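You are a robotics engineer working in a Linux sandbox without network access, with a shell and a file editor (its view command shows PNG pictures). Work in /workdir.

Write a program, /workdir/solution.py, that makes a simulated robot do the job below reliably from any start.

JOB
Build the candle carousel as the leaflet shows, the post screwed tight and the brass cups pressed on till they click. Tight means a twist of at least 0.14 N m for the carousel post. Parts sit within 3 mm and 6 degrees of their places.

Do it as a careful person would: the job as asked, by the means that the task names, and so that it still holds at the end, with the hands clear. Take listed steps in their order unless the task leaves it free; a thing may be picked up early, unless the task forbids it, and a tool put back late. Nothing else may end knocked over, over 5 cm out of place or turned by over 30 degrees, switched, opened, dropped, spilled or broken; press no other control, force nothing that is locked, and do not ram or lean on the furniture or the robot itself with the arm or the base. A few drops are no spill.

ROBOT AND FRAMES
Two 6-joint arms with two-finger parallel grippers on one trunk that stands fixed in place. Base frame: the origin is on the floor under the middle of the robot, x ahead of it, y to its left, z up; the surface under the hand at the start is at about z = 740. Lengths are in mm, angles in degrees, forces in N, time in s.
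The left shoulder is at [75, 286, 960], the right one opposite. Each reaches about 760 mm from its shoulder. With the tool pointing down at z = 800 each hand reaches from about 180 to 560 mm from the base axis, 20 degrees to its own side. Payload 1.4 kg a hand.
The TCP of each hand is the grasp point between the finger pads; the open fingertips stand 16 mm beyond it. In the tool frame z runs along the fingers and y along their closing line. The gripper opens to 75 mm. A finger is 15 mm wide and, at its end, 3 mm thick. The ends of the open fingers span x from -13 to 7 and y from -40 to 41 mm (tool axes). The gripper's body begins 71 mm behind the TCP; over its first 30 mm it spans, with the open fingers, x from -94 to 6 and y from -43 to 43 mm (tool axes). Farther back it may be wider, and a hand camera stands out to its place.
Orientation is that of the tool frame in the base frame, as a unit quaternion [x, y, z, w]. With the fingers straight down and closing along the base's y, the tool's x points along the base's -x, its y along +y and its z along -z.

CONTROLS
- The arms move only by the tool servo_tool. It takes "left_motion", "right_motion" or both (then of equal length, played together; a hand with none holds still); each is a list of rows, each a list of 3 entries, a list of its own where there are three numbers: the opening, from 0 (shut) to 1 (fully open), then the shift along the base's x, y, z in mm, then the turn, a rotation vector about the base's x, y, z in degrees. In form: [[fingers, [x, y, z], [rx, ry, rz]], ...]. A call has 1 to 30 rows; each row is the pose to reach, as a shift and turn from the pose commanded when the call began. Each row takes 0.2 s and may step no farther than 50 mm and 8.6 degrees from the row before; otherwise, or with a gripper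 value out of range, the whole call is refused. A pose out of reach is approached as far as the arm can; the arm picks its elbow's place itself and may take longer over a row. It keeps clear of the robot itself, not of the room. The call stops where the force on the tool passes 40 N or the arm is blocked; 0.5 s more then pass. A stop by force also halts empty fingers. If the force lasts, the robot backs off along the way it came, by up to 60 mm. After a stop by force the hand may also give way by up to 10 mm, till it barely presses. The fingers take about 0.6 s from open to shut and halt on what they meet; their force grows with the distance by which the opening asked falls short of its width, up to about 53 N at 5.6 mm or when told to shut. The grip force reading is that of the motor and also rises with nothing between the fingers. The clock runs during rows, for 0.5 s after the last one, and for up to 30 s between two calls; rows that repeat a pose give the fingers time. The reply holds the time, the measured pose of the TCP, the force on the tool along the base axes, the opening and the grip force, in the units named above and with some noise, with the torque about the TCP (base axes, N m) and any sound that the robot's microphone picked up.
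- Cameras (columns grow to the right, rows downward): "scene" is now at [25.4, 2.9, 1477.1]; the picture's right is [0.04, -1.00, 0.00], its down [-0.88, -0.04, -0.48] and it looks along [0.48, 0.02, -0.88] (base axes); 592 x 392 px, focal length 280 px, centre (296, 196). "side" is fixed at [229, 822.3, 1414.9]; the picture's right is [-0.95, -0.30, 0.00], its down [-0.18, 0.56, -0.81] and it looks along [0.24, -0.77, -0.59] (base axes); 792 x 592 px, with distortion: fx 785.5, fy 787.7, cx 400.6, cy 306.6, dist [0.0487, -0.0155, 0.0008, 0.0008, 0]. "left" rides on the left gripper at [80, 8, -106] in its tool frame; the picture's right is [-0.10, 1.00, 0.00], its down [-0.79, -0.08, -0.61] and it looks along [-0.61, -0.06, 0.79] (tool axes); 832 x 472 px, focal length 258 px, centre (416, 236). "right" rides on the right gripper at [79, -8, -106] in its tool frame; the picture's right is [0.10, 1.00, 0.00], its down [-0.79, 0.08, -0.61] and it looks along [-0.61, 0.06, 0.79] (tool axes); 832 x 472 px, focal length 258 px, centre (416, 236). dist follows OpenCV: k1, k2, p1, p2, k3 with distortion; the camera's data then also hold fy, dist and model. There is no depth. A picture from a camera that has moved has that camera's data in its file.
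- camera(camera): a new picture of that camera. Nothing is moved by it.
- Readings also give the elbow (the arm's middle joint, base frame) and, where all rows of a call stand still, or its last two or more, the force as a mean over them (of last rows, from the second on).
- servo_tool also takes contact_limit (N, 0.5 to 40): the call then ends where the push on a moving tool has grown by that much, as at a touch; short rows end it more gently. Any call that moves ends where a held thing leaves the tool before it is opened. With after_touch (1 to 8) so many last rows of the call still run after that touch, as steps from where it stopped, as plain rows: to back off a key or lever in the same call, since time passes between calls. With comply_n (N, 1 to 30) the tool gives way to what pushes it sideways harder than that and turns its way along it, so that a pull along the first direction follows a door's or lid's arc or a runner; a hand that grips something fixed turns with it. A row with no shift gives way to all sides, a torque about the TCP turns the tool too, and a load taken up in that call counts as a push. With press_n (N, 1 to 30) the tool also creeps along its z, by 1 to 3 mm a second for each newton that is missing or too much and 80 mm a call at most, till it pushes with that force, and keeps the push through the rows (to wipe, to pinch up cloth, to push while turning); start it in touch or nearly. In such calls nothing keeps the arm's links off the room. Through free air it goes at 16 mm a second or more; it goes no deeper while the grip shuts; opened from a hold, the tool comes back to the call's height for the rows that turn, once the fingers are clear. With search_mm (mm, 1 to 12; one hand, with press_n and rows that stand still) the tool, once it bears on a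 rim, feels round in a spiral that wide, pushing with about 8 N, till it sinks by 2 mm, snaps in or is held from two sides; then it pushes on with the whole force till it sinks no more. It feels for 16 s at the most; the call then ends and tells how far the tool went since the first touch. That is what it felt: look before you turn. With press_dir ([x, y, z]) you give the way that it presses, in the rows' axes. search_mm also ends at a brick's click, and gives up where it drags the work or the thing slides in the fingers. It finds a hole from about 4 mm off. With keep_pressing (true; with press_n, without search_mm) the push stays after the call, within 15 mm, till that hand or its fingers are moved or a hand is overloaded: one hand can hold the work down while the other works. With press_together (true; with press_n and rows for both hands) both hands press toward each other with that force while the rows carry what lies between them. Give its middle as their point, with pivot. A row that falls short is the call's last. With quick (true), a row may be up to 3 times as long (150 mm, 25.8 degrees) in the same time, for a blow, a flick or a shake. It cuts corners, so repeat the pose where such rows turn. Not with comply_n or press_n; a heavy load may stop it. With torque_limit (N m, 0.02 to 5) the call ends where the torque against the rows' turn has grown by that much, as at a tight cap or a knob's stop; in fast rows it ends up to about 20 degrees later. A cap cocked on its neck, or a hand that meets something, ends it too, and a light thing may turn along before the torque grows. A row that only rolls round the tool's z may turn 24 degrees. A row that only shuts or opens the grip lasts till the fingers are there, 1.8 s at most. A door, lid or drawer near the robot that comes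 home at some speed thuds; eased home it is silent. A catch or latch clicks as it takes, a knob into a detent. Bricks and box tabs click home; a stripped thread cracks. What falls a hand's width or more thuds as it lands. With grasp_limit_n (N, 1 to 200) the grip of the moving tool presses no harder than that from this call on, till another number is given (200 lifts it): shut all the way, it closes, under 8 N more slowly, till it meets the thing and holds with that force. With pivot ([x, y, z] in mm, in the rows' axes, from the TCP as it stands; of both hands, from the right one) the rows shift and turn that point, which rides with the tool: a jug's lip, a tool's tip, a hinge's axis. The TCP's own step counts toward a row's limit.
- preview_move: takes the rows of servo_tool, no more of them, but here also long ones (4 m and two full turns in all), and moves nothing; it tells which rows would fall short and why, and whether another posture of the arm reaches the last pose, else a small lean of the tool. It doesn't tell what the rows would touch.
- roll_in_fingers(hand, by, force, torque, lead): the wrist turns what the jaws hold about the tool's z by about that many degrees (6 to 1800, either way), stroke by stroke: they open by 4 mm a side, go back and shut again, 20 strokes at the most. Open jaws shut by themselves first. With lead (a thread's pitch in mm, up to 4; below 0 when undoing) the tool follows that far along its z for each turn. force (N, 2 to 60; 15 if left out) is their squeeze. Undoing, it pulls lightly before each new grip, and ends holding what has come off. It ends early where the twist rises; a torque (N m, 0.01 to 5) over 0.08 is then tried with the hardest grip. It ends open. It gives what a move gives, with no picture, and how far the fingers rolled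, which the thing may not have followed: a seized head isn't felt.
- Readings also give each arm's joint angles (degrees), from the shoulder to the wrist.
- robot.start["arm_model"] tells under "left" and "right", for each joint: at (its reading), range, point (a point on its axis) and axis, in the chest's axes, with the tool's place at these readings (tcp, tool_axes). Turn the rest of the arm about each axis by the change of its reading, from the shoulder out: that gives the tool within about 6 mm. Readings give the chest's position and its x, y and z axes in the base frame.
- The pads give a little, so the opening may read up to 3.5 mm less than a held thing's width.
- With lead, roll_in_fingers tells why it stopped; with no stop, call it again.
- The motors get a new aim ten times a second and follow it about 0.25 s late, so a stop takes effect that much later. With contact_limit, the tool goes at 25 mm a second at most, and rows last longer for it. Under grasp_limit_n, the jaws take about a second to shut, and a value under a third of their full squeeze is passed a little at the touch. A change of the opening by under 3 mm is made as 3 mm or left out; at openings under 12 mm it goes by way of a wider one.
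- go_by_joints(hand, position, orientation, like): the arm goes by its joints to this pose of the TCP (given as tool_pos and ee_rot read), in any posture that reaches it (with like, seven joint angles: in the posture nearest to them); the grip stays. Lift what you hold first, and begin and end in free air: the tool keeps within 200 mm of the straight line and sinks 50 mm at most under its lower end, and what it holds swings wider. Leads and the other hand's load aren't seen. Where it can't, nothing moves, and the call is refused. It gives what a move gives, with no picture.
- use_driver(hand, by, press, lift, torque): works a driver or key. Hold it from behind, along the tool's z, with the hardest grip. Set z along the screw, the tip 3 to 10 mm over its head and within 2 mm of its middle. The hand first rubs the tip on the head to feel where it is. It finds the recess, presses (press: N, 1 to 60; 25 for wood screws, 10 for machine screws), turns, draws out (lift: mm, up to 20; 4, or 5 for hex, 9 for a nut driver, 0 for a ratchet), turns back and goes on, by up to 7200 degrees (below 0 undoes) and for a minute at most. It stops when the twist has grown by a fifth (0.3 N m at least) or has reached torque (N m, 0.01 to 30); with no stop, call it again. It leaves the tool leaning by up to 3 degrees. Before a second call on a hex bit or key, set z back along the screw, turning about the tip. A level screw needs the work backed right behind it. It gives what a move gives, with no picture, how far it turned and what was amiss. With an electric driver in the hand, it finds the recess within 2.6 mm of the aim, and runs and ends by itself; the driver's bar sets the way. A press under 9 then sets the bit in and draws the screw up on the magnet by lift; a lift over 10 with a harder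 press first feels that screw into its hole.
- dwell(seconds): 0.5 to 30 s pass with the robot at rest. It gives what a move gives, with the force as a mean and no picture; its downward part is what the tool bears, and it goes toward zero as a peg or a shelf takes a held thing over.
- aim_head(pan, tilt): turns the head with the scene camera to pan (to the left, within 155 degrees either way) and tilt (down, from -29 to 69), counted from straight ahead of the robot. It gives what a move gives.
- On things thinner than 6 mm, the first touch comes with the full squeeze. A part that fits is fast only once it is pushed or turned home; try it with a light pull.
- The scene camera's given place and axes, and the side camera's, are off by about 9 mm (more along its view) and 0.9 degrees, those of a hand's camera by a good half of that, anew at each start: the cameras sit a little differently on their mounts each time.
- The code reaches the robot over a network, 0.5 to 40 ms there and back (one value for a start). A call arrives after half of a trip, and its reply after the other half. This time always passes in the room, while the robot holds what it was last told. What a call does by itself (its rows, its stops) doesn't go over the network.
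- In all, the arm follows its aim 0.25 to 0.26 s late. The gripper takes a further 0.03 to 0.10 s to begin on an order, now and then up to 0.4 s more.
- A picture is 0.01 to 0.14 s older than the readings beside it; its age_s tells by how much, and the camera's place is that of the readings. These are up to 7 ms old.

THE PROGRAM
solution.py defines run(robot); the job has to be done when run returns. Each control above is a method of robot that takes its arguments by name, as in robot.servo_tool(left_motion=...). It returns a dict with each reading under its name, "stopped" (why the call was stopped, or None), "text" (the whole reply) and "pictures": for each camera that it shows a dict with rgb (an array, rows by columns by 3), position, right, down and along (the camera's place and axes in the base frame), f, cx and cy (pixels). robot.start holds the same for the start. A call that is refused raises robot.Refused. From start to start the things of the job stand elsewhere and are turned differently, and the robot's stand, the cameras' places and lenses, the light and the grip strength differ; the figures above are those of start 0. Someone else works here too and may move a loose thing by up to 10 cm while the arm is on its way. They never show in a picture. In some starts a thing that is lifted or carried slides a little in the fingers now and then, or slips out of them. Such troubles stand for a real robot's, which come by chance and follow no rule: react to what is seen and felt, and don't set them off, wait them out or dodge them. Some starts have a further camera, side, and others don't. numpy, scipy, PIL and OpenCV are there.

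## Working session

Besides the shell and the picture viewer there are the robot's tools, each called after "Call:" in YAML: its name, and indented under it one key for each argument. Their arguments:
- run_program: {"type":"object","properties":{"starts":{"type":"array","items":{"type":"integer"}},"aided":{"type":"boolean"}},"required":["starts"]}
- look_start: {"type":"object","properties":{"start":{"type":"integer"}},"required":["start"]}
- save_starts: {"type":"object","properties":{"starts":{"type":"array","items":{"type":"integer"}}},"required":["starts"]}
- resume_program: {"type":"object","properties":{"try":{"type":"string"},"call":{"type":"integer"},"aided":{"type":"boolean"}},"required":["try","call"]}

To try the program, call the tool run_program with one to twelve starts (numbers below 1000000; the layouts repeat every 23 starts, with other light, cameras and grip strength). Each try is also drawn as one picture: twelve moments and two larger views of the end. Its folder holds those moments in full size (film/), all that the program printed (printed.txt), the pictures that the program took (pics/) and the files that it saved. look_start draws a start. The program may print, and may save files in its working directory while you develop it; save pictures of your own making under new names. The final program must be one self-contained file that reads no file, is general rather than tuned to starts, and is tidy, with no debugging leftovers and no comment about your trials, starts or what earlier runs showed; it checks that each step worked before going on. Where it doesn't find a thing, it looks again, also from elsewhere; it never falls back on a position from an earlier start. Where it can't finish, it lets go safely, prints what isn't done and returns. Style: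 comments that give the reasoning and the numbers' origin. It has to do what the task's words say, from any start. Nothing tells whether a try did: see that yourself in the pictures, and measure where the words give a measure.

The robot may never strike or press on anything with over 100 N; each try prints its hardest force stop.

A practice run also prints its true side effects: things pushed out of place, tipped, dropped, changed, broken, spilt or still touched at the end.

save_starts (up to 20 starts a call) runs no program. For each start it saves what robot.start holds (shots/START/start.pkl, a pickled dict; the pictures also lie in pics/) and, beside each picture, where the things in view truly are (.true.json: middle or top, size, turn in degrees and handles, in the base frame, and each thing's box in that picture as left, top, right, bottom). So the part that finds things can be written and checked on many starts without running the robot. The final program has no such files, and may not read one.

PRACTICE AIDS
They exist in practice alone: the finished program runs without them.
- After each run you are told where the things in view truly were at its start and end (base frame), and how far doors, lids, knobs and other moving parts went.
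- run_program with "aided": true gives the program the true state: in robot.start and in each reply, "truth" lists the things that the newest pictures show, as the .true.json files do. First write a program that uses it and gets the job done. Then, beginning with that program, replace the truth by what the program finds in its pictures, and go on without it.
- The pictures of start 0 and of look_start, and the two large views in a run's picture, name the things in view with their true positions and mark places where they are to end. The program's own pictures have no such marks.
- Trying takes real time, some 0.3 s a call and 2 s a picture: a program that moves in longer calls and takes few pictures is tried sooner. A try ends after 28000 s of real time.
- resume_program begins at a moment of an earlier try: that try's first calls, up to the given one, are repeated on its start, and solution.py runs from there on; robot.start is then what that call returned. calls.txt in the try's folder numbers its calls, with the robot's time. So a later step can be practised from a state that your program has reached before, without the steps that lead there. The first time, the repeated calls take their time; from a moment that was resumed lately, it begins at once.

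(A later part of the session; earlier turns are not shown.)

```bash
cd /workdir; cat src/i_bench.py src/j_handle.py
```

```text
# ---------------------------------------------------------------------------------------------
# Looking over the table and moving about it
# ---------------------------------------------------------------------------------------------

# TCP, yaw and pitch from which the left camera sees its half of the table and the middle, each
# place from several sides. The right arm mirrors them.
TABLE_VIEWS = [((260, 380, 965), 0, -8), ((260, 170, 965), 0, -8), ((290, 20, 945), -70, 0),
               ((470, 100, 940), -25, 10), ((500, 330, 940), 0, 10), ((430, 400, 940), -80, 0),
               ((380, 100, 940), 55, 0)]
PARKED = ((230, 430, 980), 25, 5)


def view_posture(arm, view):
    position, yaw, pitch = view
    return inverse(arm.side, tool_pose(np.multiply(position, [1, arm.side, 1]),
                                       yaw * arm.side, pitch))[0]


def views_of(arm, point, count, height=935):
    """Postures, as unlike each other as can be, in which the camera sees a point well."""
    poses = []
    for yaw, pitch, roll, across, up in itertools.product(
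            range(-120, 121, 20), (0, 15, 30), (-25, 0, 25), (-0.6, 0, 0.6), (0.25, 0.5)):
        pose = tool_pose([0, 0, height], yaw, pitch, roll)
        eye = pose @ arm.mount
        ray = unit(eye[:3, :3] @ [across, -up, 1])
        pose[:2, 3] = point[:2] - (eye[:3, 3] + ray * (TABLE + 20 - eye[2, 3]) / ray[2])[:2]
        if ray[2] < -0.6 and 270 < pose[0, 3] < 560 and pose[1, 3] * arm.side > -150:
            poses.append(pose)
    postures, slack = inverse(arm.side, np.reshape(poses, (-1, 4, 4)))
    postures, weight = postures[slack > 8], np.array([1, 1, 1, 1, 1, 0.4])
    if len(postures) <= count:
        return list(postures)
    chosen = [np.abs((postures - postures.mean(0)) * weight).sum(1).argmax()]
    while len(chosen) < count:
        chosen.append(norm((postures[:, None] - postures[chosen]) * weight).min(1).argmax())
    return sorted(postures[chosen], key=lambda posture: -posture[5])


def cover(shot, shape, poses):
    """For each pose, how well a shape covers its colour in a picture, from -1 to 1."""
    def share(points):
        uv = shot.project(np.c_[points, np.ones(len(points))] @ poses[:, :3].swapaxes(1, 2))
        seen = sample(shot.hidden, uv) == 0
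        return (shot.colour(shape.colour, uv) * seen).sum(1) / (seen.sum(1) + 1)

    return share(shape.core) - share(shape.halo)


def best_overlap(shot, shape, poses):
    return poses[cover(shot, shape, poses).argmax()]


def hang(arm, part):
    """How far the fingers, or the part in them, reach below the TCP."""
    lowest = apply(arm.pose @ part.held, part.shape.corners)[:, 2].min() if part else np.inf
    return max(16, arm.pose[2, 3] - lowest)


ROTOR = ("hub", "vane")


class Bench:
    """The two arms, and what is known of the table."""

    def __init__(self, robot):
        self.arms = [Arm(robot, name) for name in ("left", "right")]
        self.base = shift([0, 0, TABLE])
        self.clutter, self.bare = np.zeros((0, 3)), None
        self.parts = []
        self.fallen = set()  # the kinds of which a part may have fallen
        self.busy = list(self.arms)  # those that are not parked

    def built(self, name=None):
        return [p for p in self.parts if p.seat and name in (None, p.kind.name)]

    def loose(self, name):
        return [p for p in self.parts if not p.seat and p.kind.name == name]

    def free_seats(self, name):
        bearer, homes = FITS[name][:2]
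        taken = [(part.seat.bearer, part.seat.number) for part in self.built(name)]
        return [Seat(self, name, b, k) for b in (self.built(bearer) if bearer else [None])
                for k in range(len(homes)) if (b, k) not in taken]

    def ways(self, name):
        return list(itertools.product(self.arms, GRASPS[name]))

    def room(self, *without, rotor=False):
        without += tuple(arm.load for arm in self.arms)
        return Room(self.clutter, self.base, [p for p in self.parts if p not in without], rotor)

    def on(self, bearer):
        return bearer.pose if bearer else self.base

    def set_base(self, pose):
        self.base = pose
        for part in sorted(self.built(), key=lambda part: list(KINDS).index(part.kind.name)):
            part.pose = self.on(part.seat.bearer) @ part.home

    def park(self, arm):
        if arm in self.busy:
            self.go(arm, view_posture(arm, PARKED), over=170)
            self.busy.remove(arm)

    def go(self, arm, posture, over=95):
        load = arm.load and apply(arm.load.held, arm.load.shape.skin[:150])
        stopped = arm.follow(route(arm, posture, self.room(), load, over))
        if stopped:
            raise Trouble(f"the {arm.name} arm was stopped on its way: {stopped}")

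    def travel(self, arm, posture, over=95):
        """Only one arm at a time is over the table, so they never meet."""
        for other in self.arms:
            if other is not arm:
                self.park(other)
        if arm not in self.busy:
            self.busy.append(arm)
        self.go(arm, posture, over)

    def pictures(self, arm, postures):
        shots = []
        for posture in postures:
            lowest = TABLE + (229 if self.built("hub") else 170) + hang(arm, arm.load)
            self.travel(arm, raised(arm, posture, lowest)[-1], over=170)
            shots.append(arm.look())
            if arm.load:
                shots[-1].hidden[shots[-1].mask(arm.load.shape, arm.pose @ arm.load.held, 12) > 0] = 1
        return shots

    def overview(self, arm, round_):
        """One hand's pictures of the table, each round from slightly different places."""
        aside = [*polar(25 * (round_ > 0), 137 * round_), 0]
        return self.pictures(arm, [view_posture(arm, (np.add(position, aside), yaw, pitch))
                                   for position, yaw, pitch in TABLE_VIEWS])

    def first_look(self, round_):
        """Calibrates both arms and surveys the table."""
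        shots = []
        for arm in self.arms:
            arm.errors, arm.mounts = Arm.TYPICAL, []
            own = self.overview(arm, round_)
            find_mount(arm, own)
            shots += [arm.place(shot) for shot in own]
            shots += self.pictures(arm, views_of(arm, spot_base(shots)[:3, 3], 5 + round_ % 3))
        self.base = calibrate(self.arms, shots)
        self.take_stock(shots)

    def look_again(self, round_):
        shots = []
        for arm in sorted(self.arms, key=lambda arm: arm not in self.busy):
            shots += self.overview(arm, round_)
        self.find_base(shots)
        self.take_stock(shots)

    def group(self, bearer=None):
        """The base, or a part on it, with all that it bears; the rotor turns by itself.

        Of a vane only the bar counts, since the play of its slot moves the blade by millimetres.
        """
        others = [(VANE.sunk(13, 27) if part.shape is VANE else part.showing,
                   inv(self.on(bearer)) @ part.pose) for part in self.built()
                  if (part.seat.bearer is bearer if bearer else part.kind.name not in ROTOR)]
        if bearer:
            return Group(bearer.shape, others)
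        taken = [cup.seat.number for cup in self.built("cup")]
        return Group(BASE, others + [(PIN, shift([*pin, 20])) for k, pin in enumerate(PINS)
                                     if k not in taken])

    def find_base(self, shots):
        """Finds the base with all that is built on it, wherever it has been put."""
        spot = spot_base(shots)
        middle = spot[:3, 3] + 20 * Z
        shots = sorted((s for s in shots if s.sees(s.project([middle]))[0]),
                       key=lambda s: norm(s.eye[:3, 3] - middle))[:5]
        group = self.group()
        spot = Fit(shots, RIM, spot, [20, 20, 0.5, 0.1, 0.1, 0.1], (16, 11, 7, 5, 3)).pose
        turns = np.arange(-180, 180, 2)
        poses = np.array([spot @ turn((heading(self.base[:, 0]) + a) * Z) for a in turns])
        # Of turns that look alike, the least is taken.
        merit = sum(cover(shot, shape, poses @ at) for shot in shots for shape, at in group.others)
        fit = Fit(shots, group, poses[(merit - np.abs(turns) / 180 * len(shots) / 2).argmax()],
                  [5, 5, 0.5, 0.1, 0.1, 4])
        if fit.share < 0.35:
            raise Trouble("the base is not in sight")
        self.set_base(fit.pose)
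        for hub in self.built("hub"):
            group = self.group(hub)
            poses = np.array([hub.pose @ turn(a * Z) for a in turns])
            merit = sum(cover(shot, shape, poses @ at) for shot in shots for shape, at in group.others)
            start = poses[(merit - np.abs(turns) / 180 * len(shots) / 2).argmax()]
            start = start if group.others else best_turn(shots, HUB, start, 60)
            pose = Fit(shots, group, start, [1, 1, 1, 1, 1, 4]).pose
            hub.home = inv(hub.seat.bearer.pose) @ pose
            self.set_base(self.base)

    def take_stock(self, shots):
        """Finds all loose parts and everything that is in the way."""
        survey = Survey(shots)
        for part in self.built():
            # Empty seats score under -0.3; a part in the rotor's shade may score as low as -0.1.
            bearer, least = part.seat.bearer, 0 if part.kind.name in ROTOR else -0.45
            if bearer and not bearer.seat or survey.presence(part.shape, part.pose) < least:
                print(f"a {part.kind.name} has left its seat")
                part.seat = None
                self.fallen.add(part.kind.name)
        old, self.parts = self.parts, self.built() + [arm.load for arm in self.arms if arm.load]
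        for name, kind in KINDS.items():
            missing = kind.count - sum(part.kind is kind for part in self.parts)
            found = survey.find(kind, [part.pose for part in self.built(name)],
                                [seat.pose for seat in self.free_seats(name)],
                                name in self.fallen) if missing else []
            for pose in found[:missing]:
                self.parts.append(Part(kind, pose))
                for other in old:
                    if other.kind is kind and overlap(kind, pose, other.pose):
                        self.parts[-1].failures = other.failures
        self.clutter, self.bare = map_clutter(shots, [(BASE, self.base)] + [
            (p.shape, p.pose) for p in self.parts if not any(p is arm.load for arm in self.arms)])


# ---------------------------------------------------------------------------------------------
# Taking and putting
# ---------------------------------------------------------------------------------------------

def hover(arm, tool, wanted):
    """The posture that far out from a tool pose, or as far out as the arm reaches."""
    postures, slack = arm.solve(np.array([lifted(tool, d) for d in np.arange(0, wanted + 1, 5.0)]))
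    return postures[max(np.argmin(np.r_[slack, 0] > 1) - 1, 0)]


def spun_like(kind, pose, other):
    """A round part's pose, turned about its own axis to match another."""
    return pose @ turn(heading((inv(pose) @ other)[:, 0]) * Z) if kind.round else pose


class Hands(Bench):
    def sight(self, shot, part, wide):
        """Updates a loose part's pose from a close picture."""
        prior, upright = part.pose, part.kind.round and abs(part.pose[2, 2]) > 0.98
        lean = 0.3 if upright else 4
        fit = Fit([shot], part.showing, prior, [3, 3, 1.5, lean, lean, 4], (6, 4, 3, 2))
        if wide and fit.share < 0.9:
            about = apply(prior, part.shape.middle)
            start = best_overlap(shot, part.shape, np.array([
                twist([x, y, 0, 0, 0, yaw], about) @ prior for x in range(-15, 16, 3)
                for y in range(-15, 16, 3) for yaw in ([0] if upright else range(-16, 17, 4))]))
            fit = max(fit, Fit([shot], part.showing, start, [6, 6, 1.5, lean, lean, 6]),
                      key=lambda fit: fit.share)
        if fit.share < 0.45:
            raise Trouble(f"a {part.kind.name} is not where it was")
        part.pose = fit.pose

    def take(self, leg):
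        arm, part, grasp = leg.arm, leg.part, leg.grasp
        tool = inv(part.pose) @ leg.take
        arm.opening = grasp.opening
        self.travel(arm, hover(arm, leg.take, 75))
        self.sight(arm.look(), part, True)
        arm.follow([hover(arm, part.pose @ tool, 60)])
        arm.move(lifted(part.pose @ tool, 14), contact_limit=20)
        self.sight(arm.look(), part, False)
        arm.settle(lifted(part.pose @ tool, 14), (1.5, 1.5, 4))
        arm.lean(gap(part.pose @ tool, arm.pose)[:3], rows=5, contact_limit=20)
        arm.settle(part.pose @ tool, (1.2, 1.2, 1.5))
        # The pads centre the part and square it; only what lies along them stays as it was.
        offset = gap(inv(arm.pose) @ part.pose, inv(tool), apply(tool, PAD))
        part.held = part.gripped = part.hung = twist(offset * [1, 0, 1, 0, 1, 0], PAD) @ inv(tool)
        arm.grip(0, 15 if grasp.loose else 30)
        if abs(arm.width - grasp.width) > 4 + 2 * grasp.loose or arm.width < 1:
            raise Trouble(f"the fingers closed to {arm.width:.1f} mm on a {part.kind.name}")
        arm.load, arm.load_width, part.choice = part, arm.width, leg.choice
        arm.move(shift(30 * Z) @ arm.pose)

    def feel_held(self, shot, part, sunk=-1, loose=False):
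        """Updates how the part lies in the fingers, in which it may have slid.

        One picture hardly tells how far away it is. So each fit starts anew from how it was
        gripped, and errors along the line of sight don't add up. Once its foot is out of sight,
        the fit starts from how it hung before that.
        """
        prior, shape = shot.tool @ (part.hung if sunk > 0 else part.gripped), part.shape.sunk(sunk)
        fit = Fit([shot], shape, prior, [0.8, 0.5, 0.8, 0.7, 2, 0.7], (5, 3, 2, 2),
                  shot.tool @ part.held, shot.tool)
        if fit.share < 0.7:
            slips = [twist([x, 0, z, 0, pitch, 0], PAD) for x in range(-6, 7, 2)
                     for z in range(-4, 11, 2) for pitch in range(-24, 25, 4)]
            if loose:
                slips += [turn([roll, pitch, yaw], PAD) for roll in range(-30, 31, 6)
                          for pitch in range(-24, 25, 4) for yaw in range(-16, 17, 4)]
            slid = best_overlap(shot, shape, shot.tool @ np.array(slips) @ part.held)
            spread = [3, 2, 4, 12, 8, 8] if loose else [3, 0.5, 4, 1, 6, 1]
            other = max((Fit([shot], shape, prior, spread, start=start, axes=shot.tool)
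                         for start in (slid, fit.pose)), key=lambda fit: fit.share)
            if other.share > fit.share + 0.12:
                fit, part.gripped = other, inv(shot.tool) @ other.pose
        part.held = inv(shot.tool) @ fit.pose
        if sunk <= 0:
            part.hung = part.held

    def find_seat(self, shot, bearer, wide):
        """Updates the base and the part that bears a seat."""
        load = shot.arm.load
        held = (shot.mask(load.shape, shot.tool @ load.held, 1) if load
                else np.zeros(shot.hidden.shape, np.uint8))
        rotor = sum(shot.mask(p.shape, p.pose, 2) for p in self.built("hub") + self.built("vane"))
        fit = Fit([shot], self.group(), self.base, [2, 2, 2, 0.3, 0.3, 1], (4, 3, 2),
                  covered=[held + rotor])
        if wide or fit.share < 0.62:
            fit = max(fit, Fit([shot], self.group(), self.base, [5, 5, 3, 0.5, 0.5, 3],
                               (16, 11, 7, 4, 3, 2), covered=[held + rotor]),
                      key=lambda fit: fit.share)
        if fit.share < 0.4:
            raise Trouble("the base is not where it was")
        self.set_base(fit.pose)
        if bearer:
            # The hub spins on its spindle, and rocks on it by about 3 degrees.
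            spins = bearer.shape is HUB
            spread = [2, 2, 1.5, 2, 2, 5] if spins else [0.7, 0.7, 0.5, 0.5, 0.5, 0.1]
            prior = spun_like(bearer.kind, bearer.seat.pose, bearer.pose)
            fits = [Fit([shot], self.group(bearer), start, spread, (5, 3, 2), covered=[held])
                    for start in [prior] + spins * [best_turn([shot], HUB, prior, 60)]]
            fit = max(fits, key=lambda fit: fit.share)
            if fit.share < 0.35:
                raise Trouble(f"the {bearer.kind.name} is not where it was")
            bearer.home = inv(self.on(bearer.seat.bearer)) @ fit.pose
            self.set_base(self.base)

    def target(self, leg, height):
        """The tool pose in which the held part is that far above its goal."""
        part = leg.part
        goal = leg.seat.pose if leg.seat else leg.goal
        return shift(height * Z) @ spun_like(part.kind, goal, leg.put @ part.held) @ inv(part.held)

    def miss(self, leg):
        """How far the held part is from its home."""
        return (leg.arm.pose @ leg.part.held - leg.seat.pose)[:3, 3]

    def observe(self, leg, wide=False):
        """A new picture of part and seat; returns how far the part is from its home."""
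        shot = leg.arm.look()
        sunk = leg.seat.hides - (shot.tool @ leg.part.held - leg.seat.pose)[2, 3]
        self.feel_held(shot, leg.part, sunk + 1 if sunk > 2 and leg.seat.hides > 0 else -1)
        self.find_seat(shot, leg.seat.bearer, wide)
        return self.miss(leg)

    def let_go(self, leg):
        arm = leg.arm
        arm.grip(min(leg.grasp.width + 10, 75))
        self.back_out(arm)

    def back_out(self, arm, distance=40):
        arm.move(arm.tool(hover(arm, arm.pose, distance)), 0.3)

    def set_down(self, leg):
        arm, part = leg.arm, leg.part
        self.travel(arm, hover(arm, self.target(leg, 0), 35))
        self.feel_held(arm.look(), part, loose=leg.grasp.loose)
        arm.move(self.target(leg, 10))
        lead = arm.lead
        arm.lean(gap(self.target(leg, -7), arm.pose)[2] * Z, rows=6)
        arm.relax(lead)
        part.pose = shift((arm.pose @ part.held - leg.goal)[:3, 3] * [1, 1, 0]) @ leg.rest
        self.let_go(leg)

    def slide_in(self, leg, miss, aside):
        """Lowers the part onto its seat and nudges it till it is in; returns whether it is.

        Friction makes a move miss by about a mm, which is more than the chamfers forgive. So
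        the part may land on the rim, and is then slid towards the hole, barely pushing. The hub
        would spin away under a sliding vane, so that is lifted and put down anew instead.
        """
        arm, seat = leg.arm, leg.seat
        lag = gap(arm.aim, arm.reading)[:3]
        deepest_lag = lag[2] - 7
        way, down = np.r_[aside - miss[:2], 0], (miss[2] - seat.depth + 2.5) * Z
        arm.lean(way - down / 3, way - down)
        pushed_at = np.inf
        for step in range(9):
            miss = self.miss(leg)
            if step % 3 == 2 or miss[2] < seat.inside or seat.spins:
                miss = self.observe(leg)
            if miss[2] < seat.inside:
                return True
            if miss[2] > seat.depth + 1:  # still in the air, held up by the joints' friction
                lag[2] = np.clip(gap(arm.aim, arm.reading)[2], deepest_lag, lag[2])
            push = gap(arm.aim, arm.reading)[:3] - lag
            way = np.r_[aside - miss[:2] + polar(0.8 * (step > 2), 137 * step), 0]
            if miss[2] < min(seat.depth - 3.2, pushed_at - 0.7):
                pushed_at = miss[2]
                arm.lean(-5 * Z - push * [0.5, 0.5, 1])
                continue
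            pushed_at = np.inf
            if miss[2] > seat.depth + 1 and lag[2] > deepest_lag and norm(way) < 1.5:
                arm.lean(0.6 * way - 3 * Z)
            elif seat.spins:
                arm.lean(12 * Z + 0.6 * way, 0.6 * way - np.clip(2.5 + push[2], -2, 3) * Z)
            else:
                # It takes a lead of 1.5 mm to break the friction of the joints and the rim.
                ahead = max(push @ unit(way), 0) * (step > 0) + norm(way) / 2 + 1.5
                arm.lean(min(ahead, 8) * unit(way) - 2 * Z - push)
        return self.miss(leg)[2] < seat.inside and self.observe(leg)[2] < seat.inside

    def insert(self, leg):
        """Brings the held part home in its seat, and stops pushing."""
        arm, depth = leg.arm, leg.seat.depth
        self.travel(arm, hover(arm, self.target(leg, 0), depth + 35))
        self.observe(leg, True)
        # What the pictures leave open lies along the line of sight; later tries shift that way.
        for farther in (0, 0, 1.5, -1.5, 3, -3):
            arm.move(self.target(leg, depth + 8), 0.3)
            miss = self.observe(leg)
            lead, snaps = arm.lead, arm.snaps
            sight = unit((leg.seat.pose - arm.pose @ arm.mount)[:2, 3])
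            home = self.slide_in(leg, miss, farther * sight) and self.press(leg, lead, snaps)
            arm.relax(lead)
            if home:
                return
            arm.lean((depth + 20 - self.miss(leg)[2]) * Z, rows=5)
            self.observe(leg, True)
        raise Trouble(f"a {leg.part.kind.name} does not go into its seat")

    def press(self, leg, lead, snaps):
        """Pushes a part home; a cup straight down, harder and harder till it snaps."""
        arm = leg.arm
        if leg.part.kind.name != "cup":
            for _ in range(3):
                left = self.miss(leg)[2]
                if left < 2 or arm.lean(-min(left + 1, 6) * Z):
                    break
            return True
        arm.grip(0)
        floating, foot = arm.posture + lead, (arm.pose @ leg.part.held)[:3, 3]
        for newtons in range(12, 45, 4):
            stopped = arm.follow([floating + arm.spring(-newtons * Z, foot)], 0.3)
            if stopped or arm.snaps > snaps:
                break
        return arm.snaps > snaps
```

```bash
cd /workdir; cat src/k_job.py; cat vp.py; cat off.py; cat tr.sh; cat ed.py
```

```text
# ---------------------------------------------------------------------------------------------
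# The job
# ---------------------------------------------------------------------------------------------

PATIENCE = 36  # steps without a further part built in; a step that goes wrong counts thrice


class Builder(Hands):
    def __init__(self, robot):
        super().__init__(robot)
        self.refused = robot.Refused
        self.tight = False
        self.last = None  # the part that was carried last

    def hemmed_in(self, vane):
        """Whether the finished rotor would be in the way of lifting a loose vane."""
        room = self.room(vane, rotor=True)
        return (stances(self.ways("vane"), vane.kind, [vane.pose], room)[0].min() > 2.5
                or norm(apply(vane.pose, VANE.corners)[:, :2] - self.base[:2, 3]).min() < 124)

    def plan(self, name):
        """The cheapest next carry; parts are only set down on the way if that is much easier."""
        seats = self.free_seats(name)
        parts = [arm.load for arm in self.arms if arm.load] or self.loose(name)
        if not parts:
            raise Trouble(f"no loose {name} is in sight")
        groups = [parts]
        if name == "vane" and not self.built("vane") and len(parts) > 1:
            groups.insert(0, [vane for vane in parts if self.hemmed_in(vane)])
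        for parts in filter(None, groups):
            direct = parts is groups[-1] or len(parts) == 1
            leg = min((Leg(self, part, seats, False, direct) for part in parts), key=lambda leg: leg.cost)
            # The nearest parts go first, which makes room for setting down the others.
            for part in sorted(parts, key=lambda part: part.failures.sum() * 100
                               + part.pose[0, 3] * (part is not self.last)):
                if leg.cost > 4.5:
                    leg = min(leg, Leg(self, part, seats, True, direct), key=lambda leg: leg.cost)
                if leg.cost < 16:
                    break
            if np.isfinite(leg.cost):
                return leg
        raise Trouble(f"no hand can bring a {name} to its seat")

    def rotor_turn(self):
        """By how much to turn the rotor so that a free slot is easy to reach; 0 if one is."""
        hub, room = self.built("hub")[0], self.room(*self.built("vane"))
        ways = [(arm, grasp) for arm, grasp in self.ways("vane") if grasp.awkward < 2]
        angles = np.arange(-180, 180, 10)
        poses = [hub.pose @ turn(a * Z) @ seat.home for a in angles for seat in self.free_seats("vane")]
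        costs = stances(ways, KINDS["vane"], poses, room)[0]
        costs = (costs + [grasp.awkward for _, grasp in ways]).reshape(len(angles), -1)
        # The rotor doesn't stop exactly, so the angles next to the chosen one have to do as well.
        safe = ndimage.maximum_filter1d(costs, 3, axis=0, mode="wrap").min(1)
        best = (safe + np.abs(angles) / 60).argmin()
        return angles[best] * (costs[angles == 0].min() > safe[best] + Leg.EFFORT)

    def turn_rotor(self, angle):
        """Turns the rotor as far that way as a hand can, with a vane between its open fingers."""
        hub, room = self.built("hub")[0], self.room(*self.built("vane"))
        # The fingers go 5 mm, or 10 degrees, before they touch the bar.
        turns = np.array([turn(np.sign(angle) * a * Z) for a in range(0, abs(angle) + 11, 5)])
        options = []
        for arm, vane, grasp in itertools.product(self.arms, self.built("vane"), GRASPS["vane"][:12]):
            costs = stance_costs(arm, hub.pose @ turns @ vane.seat.home @ grasp.pose, grasp.opening, room)
            count = np.argmax(np.r_[costs, np.inf] > 1.5)
            options.append((count - grasp.cost - grasp.awkward / 8, count, arm, vane, grasp))
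        _, count, arm, vane, grasp = max(options, key=lambda option: option[0])
        if count < 4:
            return False
        arm.opening = grasp.opening
        self.travel(arm, hover(arm, vane.pose @ grasp.pose, 50))
        for height in (18, 2):
            self.find_seat(arm.look(), hub, True)
            arm.move(shift(height * Z) @ vane.pose @ grasp.pose, 0.3)
        tools = shift(2 * Z) @ hub.pose @ turns[:count] @ vane.seat.home @ grasp.pose
        arm.follow(arm.solve(tools)[0], 0.3)
        hub.home = hub.home @ turns[count - 3]
        self.set_base(self.base)
        self.back_out(arm)
        self.find_seat(arm.look(), hub, True)
        return True

    def screw(self, post):
        """Turns the post home, stroke by stroke."""
        spins = np.array([turn(a * Z) for a in range(180, -181, -4)])
        room, options = self.room(post), []
        for arm, grasp in itertools.product(self.arms, GRASPS["post"][2:8]):
            tools = shift(post.pose[:3, 3]) @ spins @ grasp.pose
            postures, slack = arm.solve(tools)
            good = ((slack > 5) & (arm.solve(lifted(tools, 35))[1] > 0)
                    & (room.clearance(arm, postures, 45) > 10))
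            runs, count = ndimage.label(good)
            options += [((runs == k).sum() - 10 * grasp.cost + postures[runs == k, 2].min() / 10,
                         arm, tools[runs == k]) for k in range(1, count + 1)]
        if not options:
            raise Trouble("no hand can turn the post")
        _, arm, tools = max(options, key=lambda option: option[0])
        first = post.pose[:3, 3].copy()

        def arc(sink=0.0, back=0.0):
            """A stroke round the post; `back` of what the base has drifted is undone on the way."""
            drift = post.pose[:3, 3] - first
            return arm.solve(np.array([shift(drift * [1 - b, 1 - b, 1] - sink * Z) @ tool for b, tool
                                       in zip(np.linspace(0, back, len(tools)), tools)]))[0]

        def thread_left():
            shot = arm.look()
            self.find_seat(shot, None, True)
            fit = Fit([shot], POST, post.pose, [0.5, 0.5, 3, 0.5, 0.5, 1], (5, 3, 2))
            post.home = shift((inv(self.base) @ fit.pose)[2, 3] * Z)
            self.set_base(self.base)
            return post.home[2, 3] - 20

        arm.opening = 45
        self.travel(arm, hover(arm, tools[0], 60))
        thread_left()
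        arm.move(arm.tool(arc()[0]))
        left = thread_left()
        for _ in range(30):
            arm.settle(arm.tool(arc()[0]), (1, 1, 3))
            lead = arm.lead
            arm.grip(0, 40)
            arm.follow(arc(12)[:1])
            stopped = arm.follow(arc(13, 0.5), 1.0 if left > 1.3 else 0.6, torque_limit=0.25)
            arm.relax(lead)
            arm.grip(45)
            arm.follow(arc()[:np.abs(arc() - arm.posture).sum(1).argmin() + 1][::-1])
            left = thread_left()
            if stopped and "torque" in stopped and left < 0.8:
                self.tight, post.home, post.seat.home = True, shift(20 * Z), shift(20 * Z)
                self.set_base(self.base)
                arm.opening = 75
                return self.back_out(arm, 60)
        raise Trouble("the post does not get tight")

    def carry(self, leg):
        arm, part = leg.arm, leg.part
        self.last = part
        part.failures[leg.choice] += 3  # stays only if this carry goes wrong
        if not arm.load:
            self.take(leg)
        fallen = self.fallen.copy()
        self.fallen.add(part.kind.name)
        if not leg.seat:
            self.set_down(leg)
        elif not self.install(leg):
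            return
        part.failures[leg.choice] -= 3
        self.fallen = fallen

    def install(self, leg):
        arm, part = leg.arm, leg.part
        self.insert(leg)
        part.seat, part.home = leg.seat, leg.seat.home
        if part.kind.name == "vane":
            part.home = part.home @ DROOP
        if part.kind.name == "hub":
            part.home = inv(leg.seat.bearer.pose) @ spun_like(part.kind, leg.seat.pose,
                                                              arm.pose @ part.held)
        self.set_base(self.base)
        self.let_go(leg)
        return self.check(arm.look(), part)

    def check(self, shot, part):
        """Whether a part that has been let go sits at its home; if not, it counts as loose."""
        self.find_seat(shot, part.seat.bearer, False)
        fit = Fit([shot], part.showing, part.pose, [0.5, 0.5, 4, 2, 2, 2], (6, 4, 3, 2))
        off = gap(fit.pose, part.pose)
        if fit.share > 0.35 and off[2] < 2.8 and norm(off[3:5]) < 7:
            return True
        part.seat, part.pose = None, fit.pose
        if fit.share < 0.6:
            raise Trouble(f"a {part.kind.name} is not in its seat")
        return False

    def retreat(self):
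        """Stops pushing, frees fingers that hold no part, and rises out of whatever is near."""
        for arm in self.busy if self.parts else []:
            arm.relax(0)
            if not arm.load and arm.opening == 0:
                arm.grip(min(arm.width + 12, 75))
            self.back_out(arm, 30)

    def next_kind(self):
        held = [arm.load.kind.name for arm in self.arms if arm.load]
        return next(iter(held + [name for name, kind in KINDS.items()
                                 if len(self.built(name)) < kind.count]), None)

    def step(self):
        if self.built("post") and not self.tight:
            return self.screw(self.built("post")[0])
        if self.next_kind() == "vane" and self.built("vane") and not any(a.load for a in self.arms):
            angle = self.rotor_turn()
            if angle and self.turn_rotor(angle):
                return None
        return self.carry(self.plan(self.next_kind()))

    def build(self):
        """Works till a last look confirms that all is built, or till it gets no further."""
        troubles, most, idle, sure = 0, 0, 0, False
        while idle < PATIENCE:
            try:
                if not sure:
                    self.retreat()
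                    if self.bare is None:
                        self.first_look(troubles)
                    else:
                        self.look_again(troubles)
                    if not self.next_kind():
                        return
                self.step()
                sure = bool(self.next_kind())
            except (Trouble, self.refused) as trouble:
                print("Trouble:", trouble)
                troubles, idle, sure = troubles + 1, idle + 2, False
            most, idle = (len(self.built()), 0) if len(self.built()) > most else (most, idle + 1)

    def stand_back(self):
        """Sets down what is still held, and takes both hands away."""
        for arm in sorted(self.arms, key=lambda arm: not arm.load):
            try:
                if arm.load:
                    self.retreat()
                    self.set_down(Leg(self, arm.load, [], True))
                self.park(arm)
            except (Trouble, self.refused) as trouble:
                print("Trouble:", trouble)


def run(robot):
    builder = Builder(robot)
    try:
        builder.build()
    finally:
        builder.stand_back()
    lacking = [f"{kind.count - len(builder.built(name))} x {name}" for name, kind in KINDS.items()
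               if len(builder.built(name)) < kind.count] + ["tightening the post"] * (not builder.tight)
    print("Not done: " + ", ".join(lacking) if lacking else "The carousel is built.")
"development only: plays the whole plan offline from a first_look checkpoint"
from off import *
import sys
def play(run,k,n=50,routes=True):
    j=ck(run,k,n); j.last=None; out=[]; t0=time.time(); j.tight=True
    for a in j.arms: a.reading=forward(a.side,view_posture(a,PARKED))
    for it in range(70):
        name=j.next_kind()
        if not name: break
        if name=='vane' and j.built('vane'):
            a=j.rotor_turn()
            if a: hub=j.built('hub')[0]; hub.home=hub.home@turn(a*Z); j.set_base(j.base); out.append('T%d'%a)
        try: leg=j.plan(name)
        except Trouble as t: out.append(str(t)); break
        p=leg.part; j.last=p; bad=''
        if routes:
          try:
            arm=leg.arm; arm.opening=leg.grasp.opening; q=hover(arm,leg.take,75); route(arm,q,j.room()); keep=arm.reading; bad='a'
            arm.reading=forward(arm.side,arm.solve(shift(30*Z)@leg.take)[0]); held=inv(leg.take)@p.pose
            q=hover(arm,leg.put,45); route(arm,q,j.room(p),apply(held,p.shape.skin[:150])); bad=''
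          except Trouble: bad='!route'+bad
          arm.reading=forward(arm.side,view_posture(arm,PARKED))
        out.append('%s%s%d%s%.1f%s'%(name[:2] if name!='vane' else 'v%d'%[q for q in j.parts if q.kind is p.kind].index(p),leg.arm.name[0],leg.choice%len(GRASPS[name]),'=' if leg.seat else '>',leg.cost,bad))
        if leg.seat: p.seat,p.home=leg.seat,leg.seat.home; j.set_base(j.base)
        else: p.pose=leg.rest
    print(k,np.int32(j.base[:2,3]),' '.join(out),'%.0fs'%(time.time()-t0),flush=True); return j
if __name__=='__main__':
    for a in sys.argv[1:]: play(*a.split(':'))
"development only: offline look at checkpoints"
import dev,main,numpy as np,glob,time
from main import *
def ck(run,k,n):
    j=dev.load(f'/workdir/runs/{int(run):03d}_start{k}/ck_{n}.pkl'); j.__class__=main.Builder; return j
def desc(p):
    up=p[2,:3]; return '(%.0f,%.0f,%.0f) yaw %.0f up %s'%(*p[:3,3],heading(p[:,0]),np.round(up,1))
def plot(j,extra=(),path='v/a.png',scale=1.3):
    "top view: x up, y left"
    W,H=int(1300*scale),int(640*scale); im=np.full((H,W,3),60,np.uint8); f=lambda p:np.int32(np.c_[(650-np.atleast_2d(p)[:,1])*scale,(780-np.atleast_2d(p)[:,0])*scale])
    if j.bare is not None:
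        for q in f(CORNER+CELL*np.argwhere(j.bare)): cv2.circle(im,tuple(q),3,(110,90,70),-1)
    c=j.clutter[j.clutter[:,2].argsort()]
    for p,q in zip(c,f(c)): v=int(min(255,90+(p[2]-740)*1.5)); cv2.circle(im,tuple(q),3,(v,v,v),-1)
    cv2.circle(im,tuple(f(j.base[:3,3])[0]),int(100*scale),(40,70,120),-1)
    col=dict(post=(120,170,220),tree=(0,200,0),cup=(0,220,255),candle=(0,0,255),hub=(60,60,220),vane=(170,230,250))
    def sh(shape,pose,c,t=-1):
        for pc in shape.pieces:
            h=cv2.convexHull(f(apply(pose,pc))); cv2.fillConvexPoly(im,h,c) if t<0 else cv2.polylines(im,[h],True,c,t)
    for p in j.parts: sh(p.shape,p.pose,col[p.kind.name])
    for shape,pose,c in extra: sh(shape,pose,c,1)
    if path: cv2.imwrite(path,im)
    return im
# development only: tr.sh RUN START [from] [lines] : compact trace
sed -E "s/ -?[0-9.]+,-?[0-9.]+,(-?[0-9]+)\.[0-9]'?/ \1/g; s/ chk \[[^]]*\]//; s/ po0| tr0| cu0| ca0| hu0//g" runs/$(printf %03d $1)_start$2/trace.txt | awk -v a=${3:-0} '$1>=a' | cut -c1-${5:-150} | head -${4:-100}
"development only: small editing helpers"
def sub(f,a,b):
    f='/workdir/src/'+f; s=open(f).read(); assert s.count(a)==1,(f,a,s.count(a)); open(f,'w').write(s.replace(a,b))
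def between(f,a,b,new):
    f='/workdir/src/'+f; s=open(f).read(); assert s.count(a)==1,(f,a,s.count(a)); i=s.index(a); j=s.index(b,i+1) if b else len(s); open(f,'w').write(s[:i]+new+s[j:])
```

```bash
cd /workdir; export OMP_NUM_THREADS=1 OPENBLAS_NUM_THREADS=1; for k in 9 10 11 12 13 14 16; do echo $k $(cat runs/034_start$k/trace.txt) $(ls runs/034_start$k/ck_*); done; (python vp.py 34:9 34:10 34:11 34:12 > o1.txt 2>&1 &  python vp.py 34:13 34:14 34:16 > o2.txt 2>&1; wait); cat o1.txt o2.txt
```

```text
9 50 stock [433.7 -4.1] po1 tr4 cu4 ca4 hu1 va6 [] runs/034_start9/ck_50.pkl
10 50 stock [450.3 93. ] po1 tr4 cu4 ca4 hu1 va6 [] runs/034_start10/ck_50.pkl
11 50 stock [498.1 -57.5] po1 tr4 cu4 ca4 hu1 va6 [] runs/034_start11/ck_50.pkl
12 50 stock [450.8 151.7] po1 tr4 cu4 ca4 hu1 va6 [] runs/034_start12/ck_50.pkl
13 50 stock [ 449.4 -102.3] po1 tr4 cu4 ca4 hu1 va6 [] runs/034_start13/ck_50.pkl
14 50 stock [442.6 48.3] po1 tr4 cu4 ca4 hu1 va6 [] runs/034_start14/ck_50.pkl
16 50 stock [ 448.3 -103.1] po1 tr4 cu4 ca4 hu1 va6 [] runs/034_start16/ck_50.pkl
Still running in the background as job /tmp/bash_jobs.1000/f33ae7276e23 (pid 13110).
```

Call:
run_program:
  starts: [15,17,18,19,20,21,22]

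```text
start 15: the program ran to its end; ended at 87 s after 50 calls; force stops 0; side effects: none; picture: runs/035_start15/film.png
truly, at the start (base frame, mm): carousel base middle [402.0, -39.0, 757.0], turned -90.0 degrees; red taper candle middle [438.0, -268.0, 785.0], turned -83.0 degrees; wax fir tree middle [219.0, -129.0, 768.0], turned -82.0 degrees; red taper candle middle [444.0, -313.0, 785.0], turned -83.0 degrees; wax fir tree middle [555.0, -267.0, 768.0], turned -63.0 degrees; red taper candle middle [450.0, -358.0, 785.0], turned -83.0 degrees; wax fir tree middle [255.0, -406.0, 768.0], turned -21.0 degrees; red taper candle middle [456.0, -402.0, 785.0], turned -83.0 degrees; wax fir tree middle [634.0, -339.0, 768.0], turned -50.0 degrees; rotor hub middle [200.0, 57.0, 755.0], turned 6.0 degrees; rotor vane middle [293.0, 106.0, 750.0], turned 169.0 degrees; rotor vane middle [440.0, 246.0, 764.0], turned 90.0 degrees; rotor vane middle [590.0, 252.0, 750.0], turned 152.0 degrees; rotor vane middle [384.0, 128.0, 764.0], turned -90.0 degrees; rotor vane middle [321.0, 204.0, 750.0], turned -102.0 degrees; rotor vane middle [523.0, 160.0, 762.0], turned 58.0 degrees
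truly, at the end (base frame, mm): carousel base middle [402.0, -39.0, 757.0], turned -90.0 degrees; red taper candle middle [438.0, -268.0, 785.0], turned -83.0 degrees; wax fir tree middle [219.0, -129.0, 768.0], turned -82.0 degrees; red taper candle middle [444.0, -313.0, 785.0], turned -83.0 degrees; wax fir tree middle [555.0, -267.0, 768.0], turned -63.0 degrees; red taper candle middle [450.0, -358.0, 785.0], turned -83.0 degrees; wax fir tree middle [255.0, -406.0, 768.0], turned -21.0 degrees; red taper candle middle [456.0, -402.0, 785.0], turned -83.0 degrees; wax fir tree middle [634.0, -339.0, 768.0], turned -50.0 degrees; rotor hub middle [200.0, 57.0, 755.0], turned 6.0 degrees; rotor vane middle [293.0, 106.0, 750.0], turned 169.0 degrees; rotor vane middle [440.0, 246.0, 764.0], turned 90.0 degrees; rotor vane middle [590.0, 252.0, 750.0], turned 152.0 degrees; rotor vane middle [384.0, 128.0, 764.0], turned -90.0 degrees; rotor vane middle [321.0, 204.0, 750.0], turned -102.0 degrees; rotor vane middle [523.0, 160.0, 762.0], turned 58.0 degrees
stopped [0, 0, 0, 0, 0, 0]

start 17: the program ran to its end; ended at 81 s after 50 calls; force stops 0; side effects: none; picture: runs/035_start17/film.png
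truly, at the start (base frame, mm): carousel base middle [500.0, 45.0, 757.0], turned -90.0 degrees; red taper candle middle [557.0, -148.0, 785.0], turned -83.0 degrees; wax fir tree middle [727.0, -244.0, 768.0], turned -174.0 degrees; red taper candle middle [562.0, -193.0, 785.0], turned -83.0 degrees; wax fir tree middle [367.0, -233.0, 768.0], turned 21.0 degrees; red taper candle middle [567.0, -238.0, 785.0], turned -83.0 degrees; wax fir tree middle [673.0, 0.0, 768.0], turned -168.0 degrees; red taper candle middle [572.0, -282.0, 785.0], turned -83.0 degrees; wax fir tree middle [433.0, -108.0, 768.0], turned -131.0 degrees; rotor hub middle [318.0, 215.0, 755.0], turned 23.0 degrees; rotor vane middle [484.0, 346.0, 764.0], turned 90.0 degrees; rotor vane middle [540.0, 346.0, 764.0], turned 90.0 degrees; rotor vane middle [687.0, 357.0, 750.0], turned -82.0 degrees; rotor vane middle [352.0, 327.0, 750.0], turned 103.0 degrees; rotor vane middle [540.0, 228.0, 764.0], turned -90.0 degrees; rotor vane middle [631.0, 191.0, 750.0], turned 174.0 degrees
truly, at the end (base frame, mm): carousel base middle [500.0, 45.0, 757.0], turned -90.0 degrees; red taper candle middle [557.0, -148.0, 785.0], turned -83.0 degrees; wax fir tree middle [727.0, -244.0, 768.0], turned -174.0 degrees; red taper candle middle [562.0, -193.0, 785.0], turned -83.0 degrees; wax fir tree middle [367.0, -233.0, 768.0], turned 21.0 degrees; red taper candle middle [567.0, -238.0, 785.0], turned -83.0 degrees; wax fir tree middle [673.0, 0.0, 768.0], turned -168.0 degrees; red taper candle middle [572.0, -282.0, 785.0], turned -83.0 degrees; wax fir tree middle [433.0, -108.0, 768.0], turned -131.0 degrees; rotor hub middle [318.0, 215.0, 755.0], turned 23.0 degrees; rotor vane middle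 [484.0, 346.0, 764.0], turned 90.0 degrees; rotor vane middle [540.0, 346.0, 764.0], turned 90.0 degrees; rotor vane middle [687.0, 357.0, 750.0], turned -82.0 degrees; rotor vane middle [352.0, 327.0, 750.0], turned 103.0 degrees; rotor vane middle [540.0, 228.0, 764.0], turned -90.0 degrees; rotor vane middle [631.0, 191.0, 750.0], turned 174.0 degrees
stopped [0, 0, 0, 0, 0, 0]

start 18: the program ran to its end; ended at 86 s after 50 calls; force stops 0; side effects: none; picture: runs/035_start18/film.png
truly, at the start (base frame, mm): carousel base middle [450.0, -5.0, 757.0], turned -90.0 degrees; red taper candle middle [500.0, -185.0, 785.0], turned -100.0 degrees; wax fir tree middle [563.0, -160.0, 768.0], turned -105.0 degrees; red taper candle middle [492.0, -230.0, 785.0], turned -100.0 degrees; wax fir tree middle [594.0, -257.0, 768.0], turned -121.0 degrees; red taper candle middle [484.0, -274.0, 785.0], turned -100.0 degrees; wax fir tree middle [294.0, -133.0, 768.0], turned -19.0 degrees; red taper candle middle [477.0, -318.0, 785.0], turned -100.0 degrees; wax fir tree middle [380.0, -202.0, 768.0], turned -103.0 degrees; rotor hub middle [266.0, 105.0, 755.0], turned 80.0 degrees; rotor vane middle [596.0, 1.0, 750.0], turned -103.0 degrees; rotor vane middle [661.0, 309.0, 750.0], turned -59.0 degrees; rotor vane middle [296.0, 285.0, 750.0], turned 179.0 degrees; rotor vane middle [403.0, 159.0, 750.0], turned -157.0 degrees; rotor vane middle [496.0, 201.0, 764.0], turned -90.0 degrees; rotor vane middle [552.0, 201.0, 764.0], turned -90.0 degrees
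truly, at the end (base frame, mm): carousel base middle [450.0, -5.0, 757.0], turned -90.0 degrees; red taper candle middle [500.0, -185.0, 785.0], turned -100.0 degrees; wax fir tree middle [563.0, -160.0, 768.0], turned -105.0 degrees; red taper candle middle [492.0, -230.0, 785.0], turned -100.0 degrees; wax fir tree middle [594.0, -257.0, 768.0], turned -121.0 degrees; red taper candle middle [484.0, -274.0, 785.0], turned -100.0 degrees; wax fir tree middle [294.0, -133.0, 768.0], turned -19.0 degrees; red taper candle middle [477.0, -318.0, 785.0], turned -100.0 degrees; wax fir tree middle [380.0, -202.0, 768.0], turned -103.0 degrees; rotor hub middle [266.0, 105.0, 755.0], turned 80.0 degrees; rotor vane middle [596.0, 1.0, 750.0], turned -103.0 degrees; rotor vane middle [661.0, 309.0, 750.0], turned -59.0 degrees; rotor vane middle [296.0, 285.0, 750.0], turned 179.0 degrees; rotor vane middle [403.0, 159.0, 750.0], turned -157.0 degrees; rotor vane middle [496.0, 201.0, 764.0], turned -90.0 degrees; rotor vane middle [552.0, 201.0, 764.0], turned -90.0 degrees
stopped [0, 0, 0, 0, 0, 0]

start 19: the program ran to its end; ended at 87 s after 50 calls; force stops 0; side effects: none; picture: runs/035_start19/film.png
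truly, at the start (base frame, mm): carousel base middle [280.0, 38.0, 757.0], turned 91.0 degrees; red taper candle middle [466.0, -218.0, 785.0], turned -93.0 degrees; wax fir tree middle [280.0, -293.0, 768.0], turned 1.0 degrees; red taper candle middle [463.0, -263.0, 785.0], turned -93.0 degrees; wax fir tree middle [519.0, -59.0, 768.0], turned 10.0 degrees; red taper candle middle [460.0, -308.0, 785.0], turned -93.0 degrees; wax fir tree middle [532.0, -206.0, 768.0], turned 99.0 degrees; red taper candle middle [458.0, -353.0, 785.0], turned -93.0 degrees; wax fir tree middle [530.0, -268.0, 768.0], turned -80.0 degrees; rotor hub middle [438.0, -54.0, 755.0], turned -178.0 degrees; rotor vane middle [516.0, 65.0, 750.0], turned -31.0 degrees; rotor vane middle [440.0, 335.0, 750.0], turned 31.0 degrees; rotor vane middle [692.0, 258.0, 750.0], turned 17.0 degrees; rotor vane middle [245.0, 267.0, 750.0], turned 115.0 degrees; rotor vane middle [421.0, 174.0, 764.0], turned -92.0 degrees; rotor vane middle [510.0, 158.0, 750.0], turned 0.0 degrees
truly, at the end (base frame, mm): carousel base middle [280.0, 38.0, 757.0], turned 91.0 degrees; red taper candle middle [466.0, -218.0, 785.0], turned -93.0 degrees; wax fir tree middle [280.0, -293.0, 768.0], turned 1.0 degrees; red taper candle middle [463.0, -263.0, 785.0], turned -93.0 degrees; wax fir tree middle [519.0, -59.0, 768.0], turned 10.0 degrees; red taper candle middle [460.0, -308.0, 785.0], turned -93.0 degrees; wax fir tree middle [532.0, -206.0, 768.0], turned 99.0 degrees; red taper candle middle [458.0, -353.0, 785.0], turned -93.0 degrees; wax fir tree middle [530.0, -268.0, 768.0], turned -80.0 degrees; rotor hub middle [438.0, -54.0, 755.0], turned -178.0 degrees; rotor vane middle [516.0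, 65.0, 750.0], turned -31.0 degrees; rotor vane middle [440.0, 335.0, 750.0], turned 31.0 degrees; rotor vane middle [692.0, 258.0, 750.0], turned 17.0 degrees; rotor vane middle [245.0, 267.0, 750.0], turned 115.0 degrees; rotor vane middle [421.0, 174.0, 764.0], turned -92.0 degrees; rotor vane middle [510.0, 158.0, 750.0], turned 0.0 degrees
stopped [0, 0, 0, 0, 0, 0]

start 20: the program ran to its end; ended at 88 s after 50 calls; force stops 0; side effects: none; picture: runs/035_start20/film.png
truly, at the start (base frame, mm): carousel base middle [402.0, -45.0, 757.0], turned -93.0 degrees; red taper candle middle [389.0, -232.0, 785.0], turned -89.0 degrees; wax fir tree middle [543.0, -144.0, 768.0], turned -175.0 degrees; red taper candle middle [389.0, -277.0, 785.0], turned -89.0 degrees; wax fir tree middle [481.0, -335.0, 768.0], turned -92.0 degrees; red taper candle middle [390.0, -322.0, 785.0], turned -89.0 degrees; wax fir tree middle [224.0, -256.0, 768.0], turned -127.0 degrees; red taper candle middle [390.0, -367.0, 785.0], turned -89.0 degrees; wax fir tree middle [327.0, -341.0, 768.0], turned 132.0 degrees; rotor hub middle [250.0, 242.0, 755.0], turned -158.0 degrees; rotor vane middle [241.0, 52.0, 750.0], turned -99.0 degrees; rotor vane middle [468.0, 271.0, 764.0], turned 82.0 degrees; rotor vane middle [523.0, 263.0, 764.0], turned 82.0 degrees; rotor vane middle [328.0, 274.0, 750.0], turned 75.0 degrees; rotor vane middle [346.0, 99.0, 750.0], turned 156.0 degrees; rotor vane middle [506.0, 147.0, 764.0], turned -98.0 degrees
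truly, at the end (base frame, mm): carousel base middle [402.0, -45.0, 757.0], turned -93.0 degrees; red taper candle middle [389.0, -232.0, 785.0], turned -89.0 degrees; wax fir tree middle [543.0, -144.0, 768.0], turned -175.0 degrees; red taper candle middle [389.0, -277.0, 785.0], turned -89.0 degrees; wax fir tree middle [481.0, -335.0, 768.0], turned -92.0 degrees; red taper candle middle [390.0, -322.0, 785.0], turned -89.0 degrees; wax fir tree middle [224.0, -256.0, 768.0], turned -127.0 degrees; red taper candle middle [390.0, -367.0, 785.0], turned -89.0 degrees; wax fir tree middle [327.0, -341.0, 768.0], turned 132.0 degrees; rotor hub middle [250.0, 242.0, 755.0], turned -158.0 degrees; rotor vane middle [241.0, 52.0, 750.0], turned -99.0 degrees; rotor vane middle [468.0, 271.0, 764.0], turned 82.0 degrees; rotor vane middle [523.0, 263.0, 764.0], turned 82.0 degrees; rotor vane middle [328.0, 274.0, 750.0], turned 75.0 degrees; rotor vane middle [346.0, 99.0, 750.0], turned 156.0 degrees; rotor vane middle [506.0, 147.0, 764.0], turned -98.0 degrees
stopped [0, 0, 0, 0, 0, 0]

start 21: the program ran to its end; ended at 84 s after 50 calls; force stops 0; side effects: none; picture: runs/035_start21/film.png
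truly, at the start (base frame, mm): carousel base middle [500.0, 45.0, 757.0], turned -90.0 degrees; red taper candle middle [473.0, -114.0, 785.0], turned -80.0 degrees; wax fir tree middle [674.0, 28.0, 768.0], turned 152.0 degrees; red taper candle middle [481.0, -159.0, 785.0], turned -80.0 degrees; wax fir tree middle [561.0, -146.0, 768.0], turned 13.0 degrees; red taper candle middle [488.0, -203.0, 785.0], turned -80.0 degrees; wax fir tree middle [394.0, -185.0, 768.0], turned -116.0 degrees; red taper candle middle [496.0, -247.0, 785.0], turned -80.0 degrees; wax fir tree middle [309.0, -296.0, 768.0], turned -12.0 degrees; rotor hub middle [362.0, 229.0, 755.0], turned 48.0 degrees; rotor vane middle [484.0, 346.0, 764.0], turned 90.0 degrees; rotor vane middle [540.0, 346.0, 764.0], turned 90.0 degrees; rotor vane middle [660.0, 402.0, 750.0], turned 21.0 degrees; rotor vane middle [484.0, 228.0, 764.0], turned -90.0 degrees; rotor vane middle [632.0, 205.0, 750.0], turned -16.0 degrees; rotor vane middle [369.0, 341.0, 750.0], turned 105.0 degrees
truly, at the end (base frame, mm): carousel base middle [500.0, 45.0, 757.0], turned -90.0 degrees; red taper candle middle [473.0, -114.0, 785.0], turned -80.0 degrees; wax fir tree middle [674.0, 28.0, 768.0], turned 152.0 degrees; red taper candle middle [481.0, -159.0, 785.0], turned -80.0 degrees; wax fir tree middle [561.0, -146.0, 768.0], turned 13.0 degrees; red taper candle middle [488.0, -203.0, 785.0], turned -80.0 degrees; wax fir tree middle [394.0, -185.0, 768.0], turned -116.0 degrees; red taper candle middle [496.0, -247.0, 785.0], turned -80.0 degrees; wax fir tree middle [309.0, -296.0, 768.0], turned -12.0 degrees; rotor hub middle [362.0, 229.0, 755.0], turned 48.0 degrees; rotor vane middle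 [484.0, 346.0, 764.0], turned 90.0 degrees; rotor vane middle [540.0, 346.0, 764.0], turned 90.0 degrees; rotor vane middle [660.0, 402.0, 750.0], turned 21.0 degrees; rotor vane middle [484.0, 228.0, 764.0], turned -90.0 degrees; rotor vane middle [632.0, 205.0, 750.0], turned -16.0 degrees; rotor vane middle [369.0, 341.0, 750.0], turned 105.0 degrees
stopped [0, 0, 0, 0, 0, 0]

start 22: the program ran to its end; ended at 85 s after 50 calls; force stops 0; side effects: none; picture: runs/035_start22/film.png
truly, at the start (base frame, mm): carousel base middle [410.0, -27.0, 757.0], turned -92.0 degrees; red taper candle middle [534.0, -192.0, 785.0], turned -89.0 degrees; wax fir tree middle [384.0, -331.0, 768.0], turned -95.0 degrees; red taper candle middle [534.0, -237.0, 785.0], turned -89.0 degrees; wax fir tree middle [613.0, -85.0, 768.0], turned 157.0 degrees; red taper candle middle [535.0, -282.0, 785.0], turned -89.0 degrees; wax fir tree middle [242.0, -99.0, 768.0], turned -25.0 degrees; red taper candle middle [535.0, -327.0, 785.0], turned -89.0 degrees; wax fir tree middle [309.0, -344.0, 768.0], turned -164.0 degrees; rotor hub middle [297.0, 159.0, 755.0], turned 159.0 degrees; rotor vane middle [433.0, 305.0, 764.0], turned 90.0 degrees; rotor vane middle [436.0, 129.0, 750.0], turned -161.0 degrees; rotor vane middle [545.0, 306.0, 764.0], turned 90.0 degrees; rotor vane middle [299.0, 343.0, 750.0], turned 82.0 degrees; rotor vane middle [691.0, 261.0, 750.0], turned -40.0 degrees; rotor vane middle [545.0, 188.0, 764.0], turned -90.0 degrees
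truly, at the end (base frame, mm): carousel base middle [410.0, -27.0, 757.0], turned -92.0 degrees; red taper candle middle [534.0, -192.0, 785.0], turned -89.0 degrees; wax fir tree middle [384.0, -331.0, 768.0], turned -95.0 degrees; red taper candle middle [534.0, -237.0, 785.0], turned -89.0 degrees; wax fir tree middle [613.0, -85.0, 768.0], turned 157.0 degrees; red taper candle middle [535.0, -282.0, 785.0], turned -89.0 degrees; wax fir tree middle [242.0, -99.0, 768.0], turned -25.0 degrees; red taper candle middle [535.0, -327.0, 785.0], turned -89.0 degrees; wax fir tree middle [309.0, -344.0, 768.0], turned -164.0 degrees; rotor hub middle [297.0, 159.0, 755.0], turned 159.0 degrees; rotor vane middle [433.0, 305.0, 764.0], turned 90.0 degrees; rotor vane middle [436.0, 129.0, 750.0], turned -161.0 degrees; rotor vane middle [545.0, 306.0, 764.0], turned 90.0 degrees; rotor vane middle [299.0, 343.0, 750.0], turned 82.0 degrees; rotor vane middle [691.0, 261.0, 750.0], turned -40.0 degrees; rotor vane middle [545.0, 188.0, 764.0], turned -90.0 degrees
stopped [0, 0, 0, 0, 0, 0]
```

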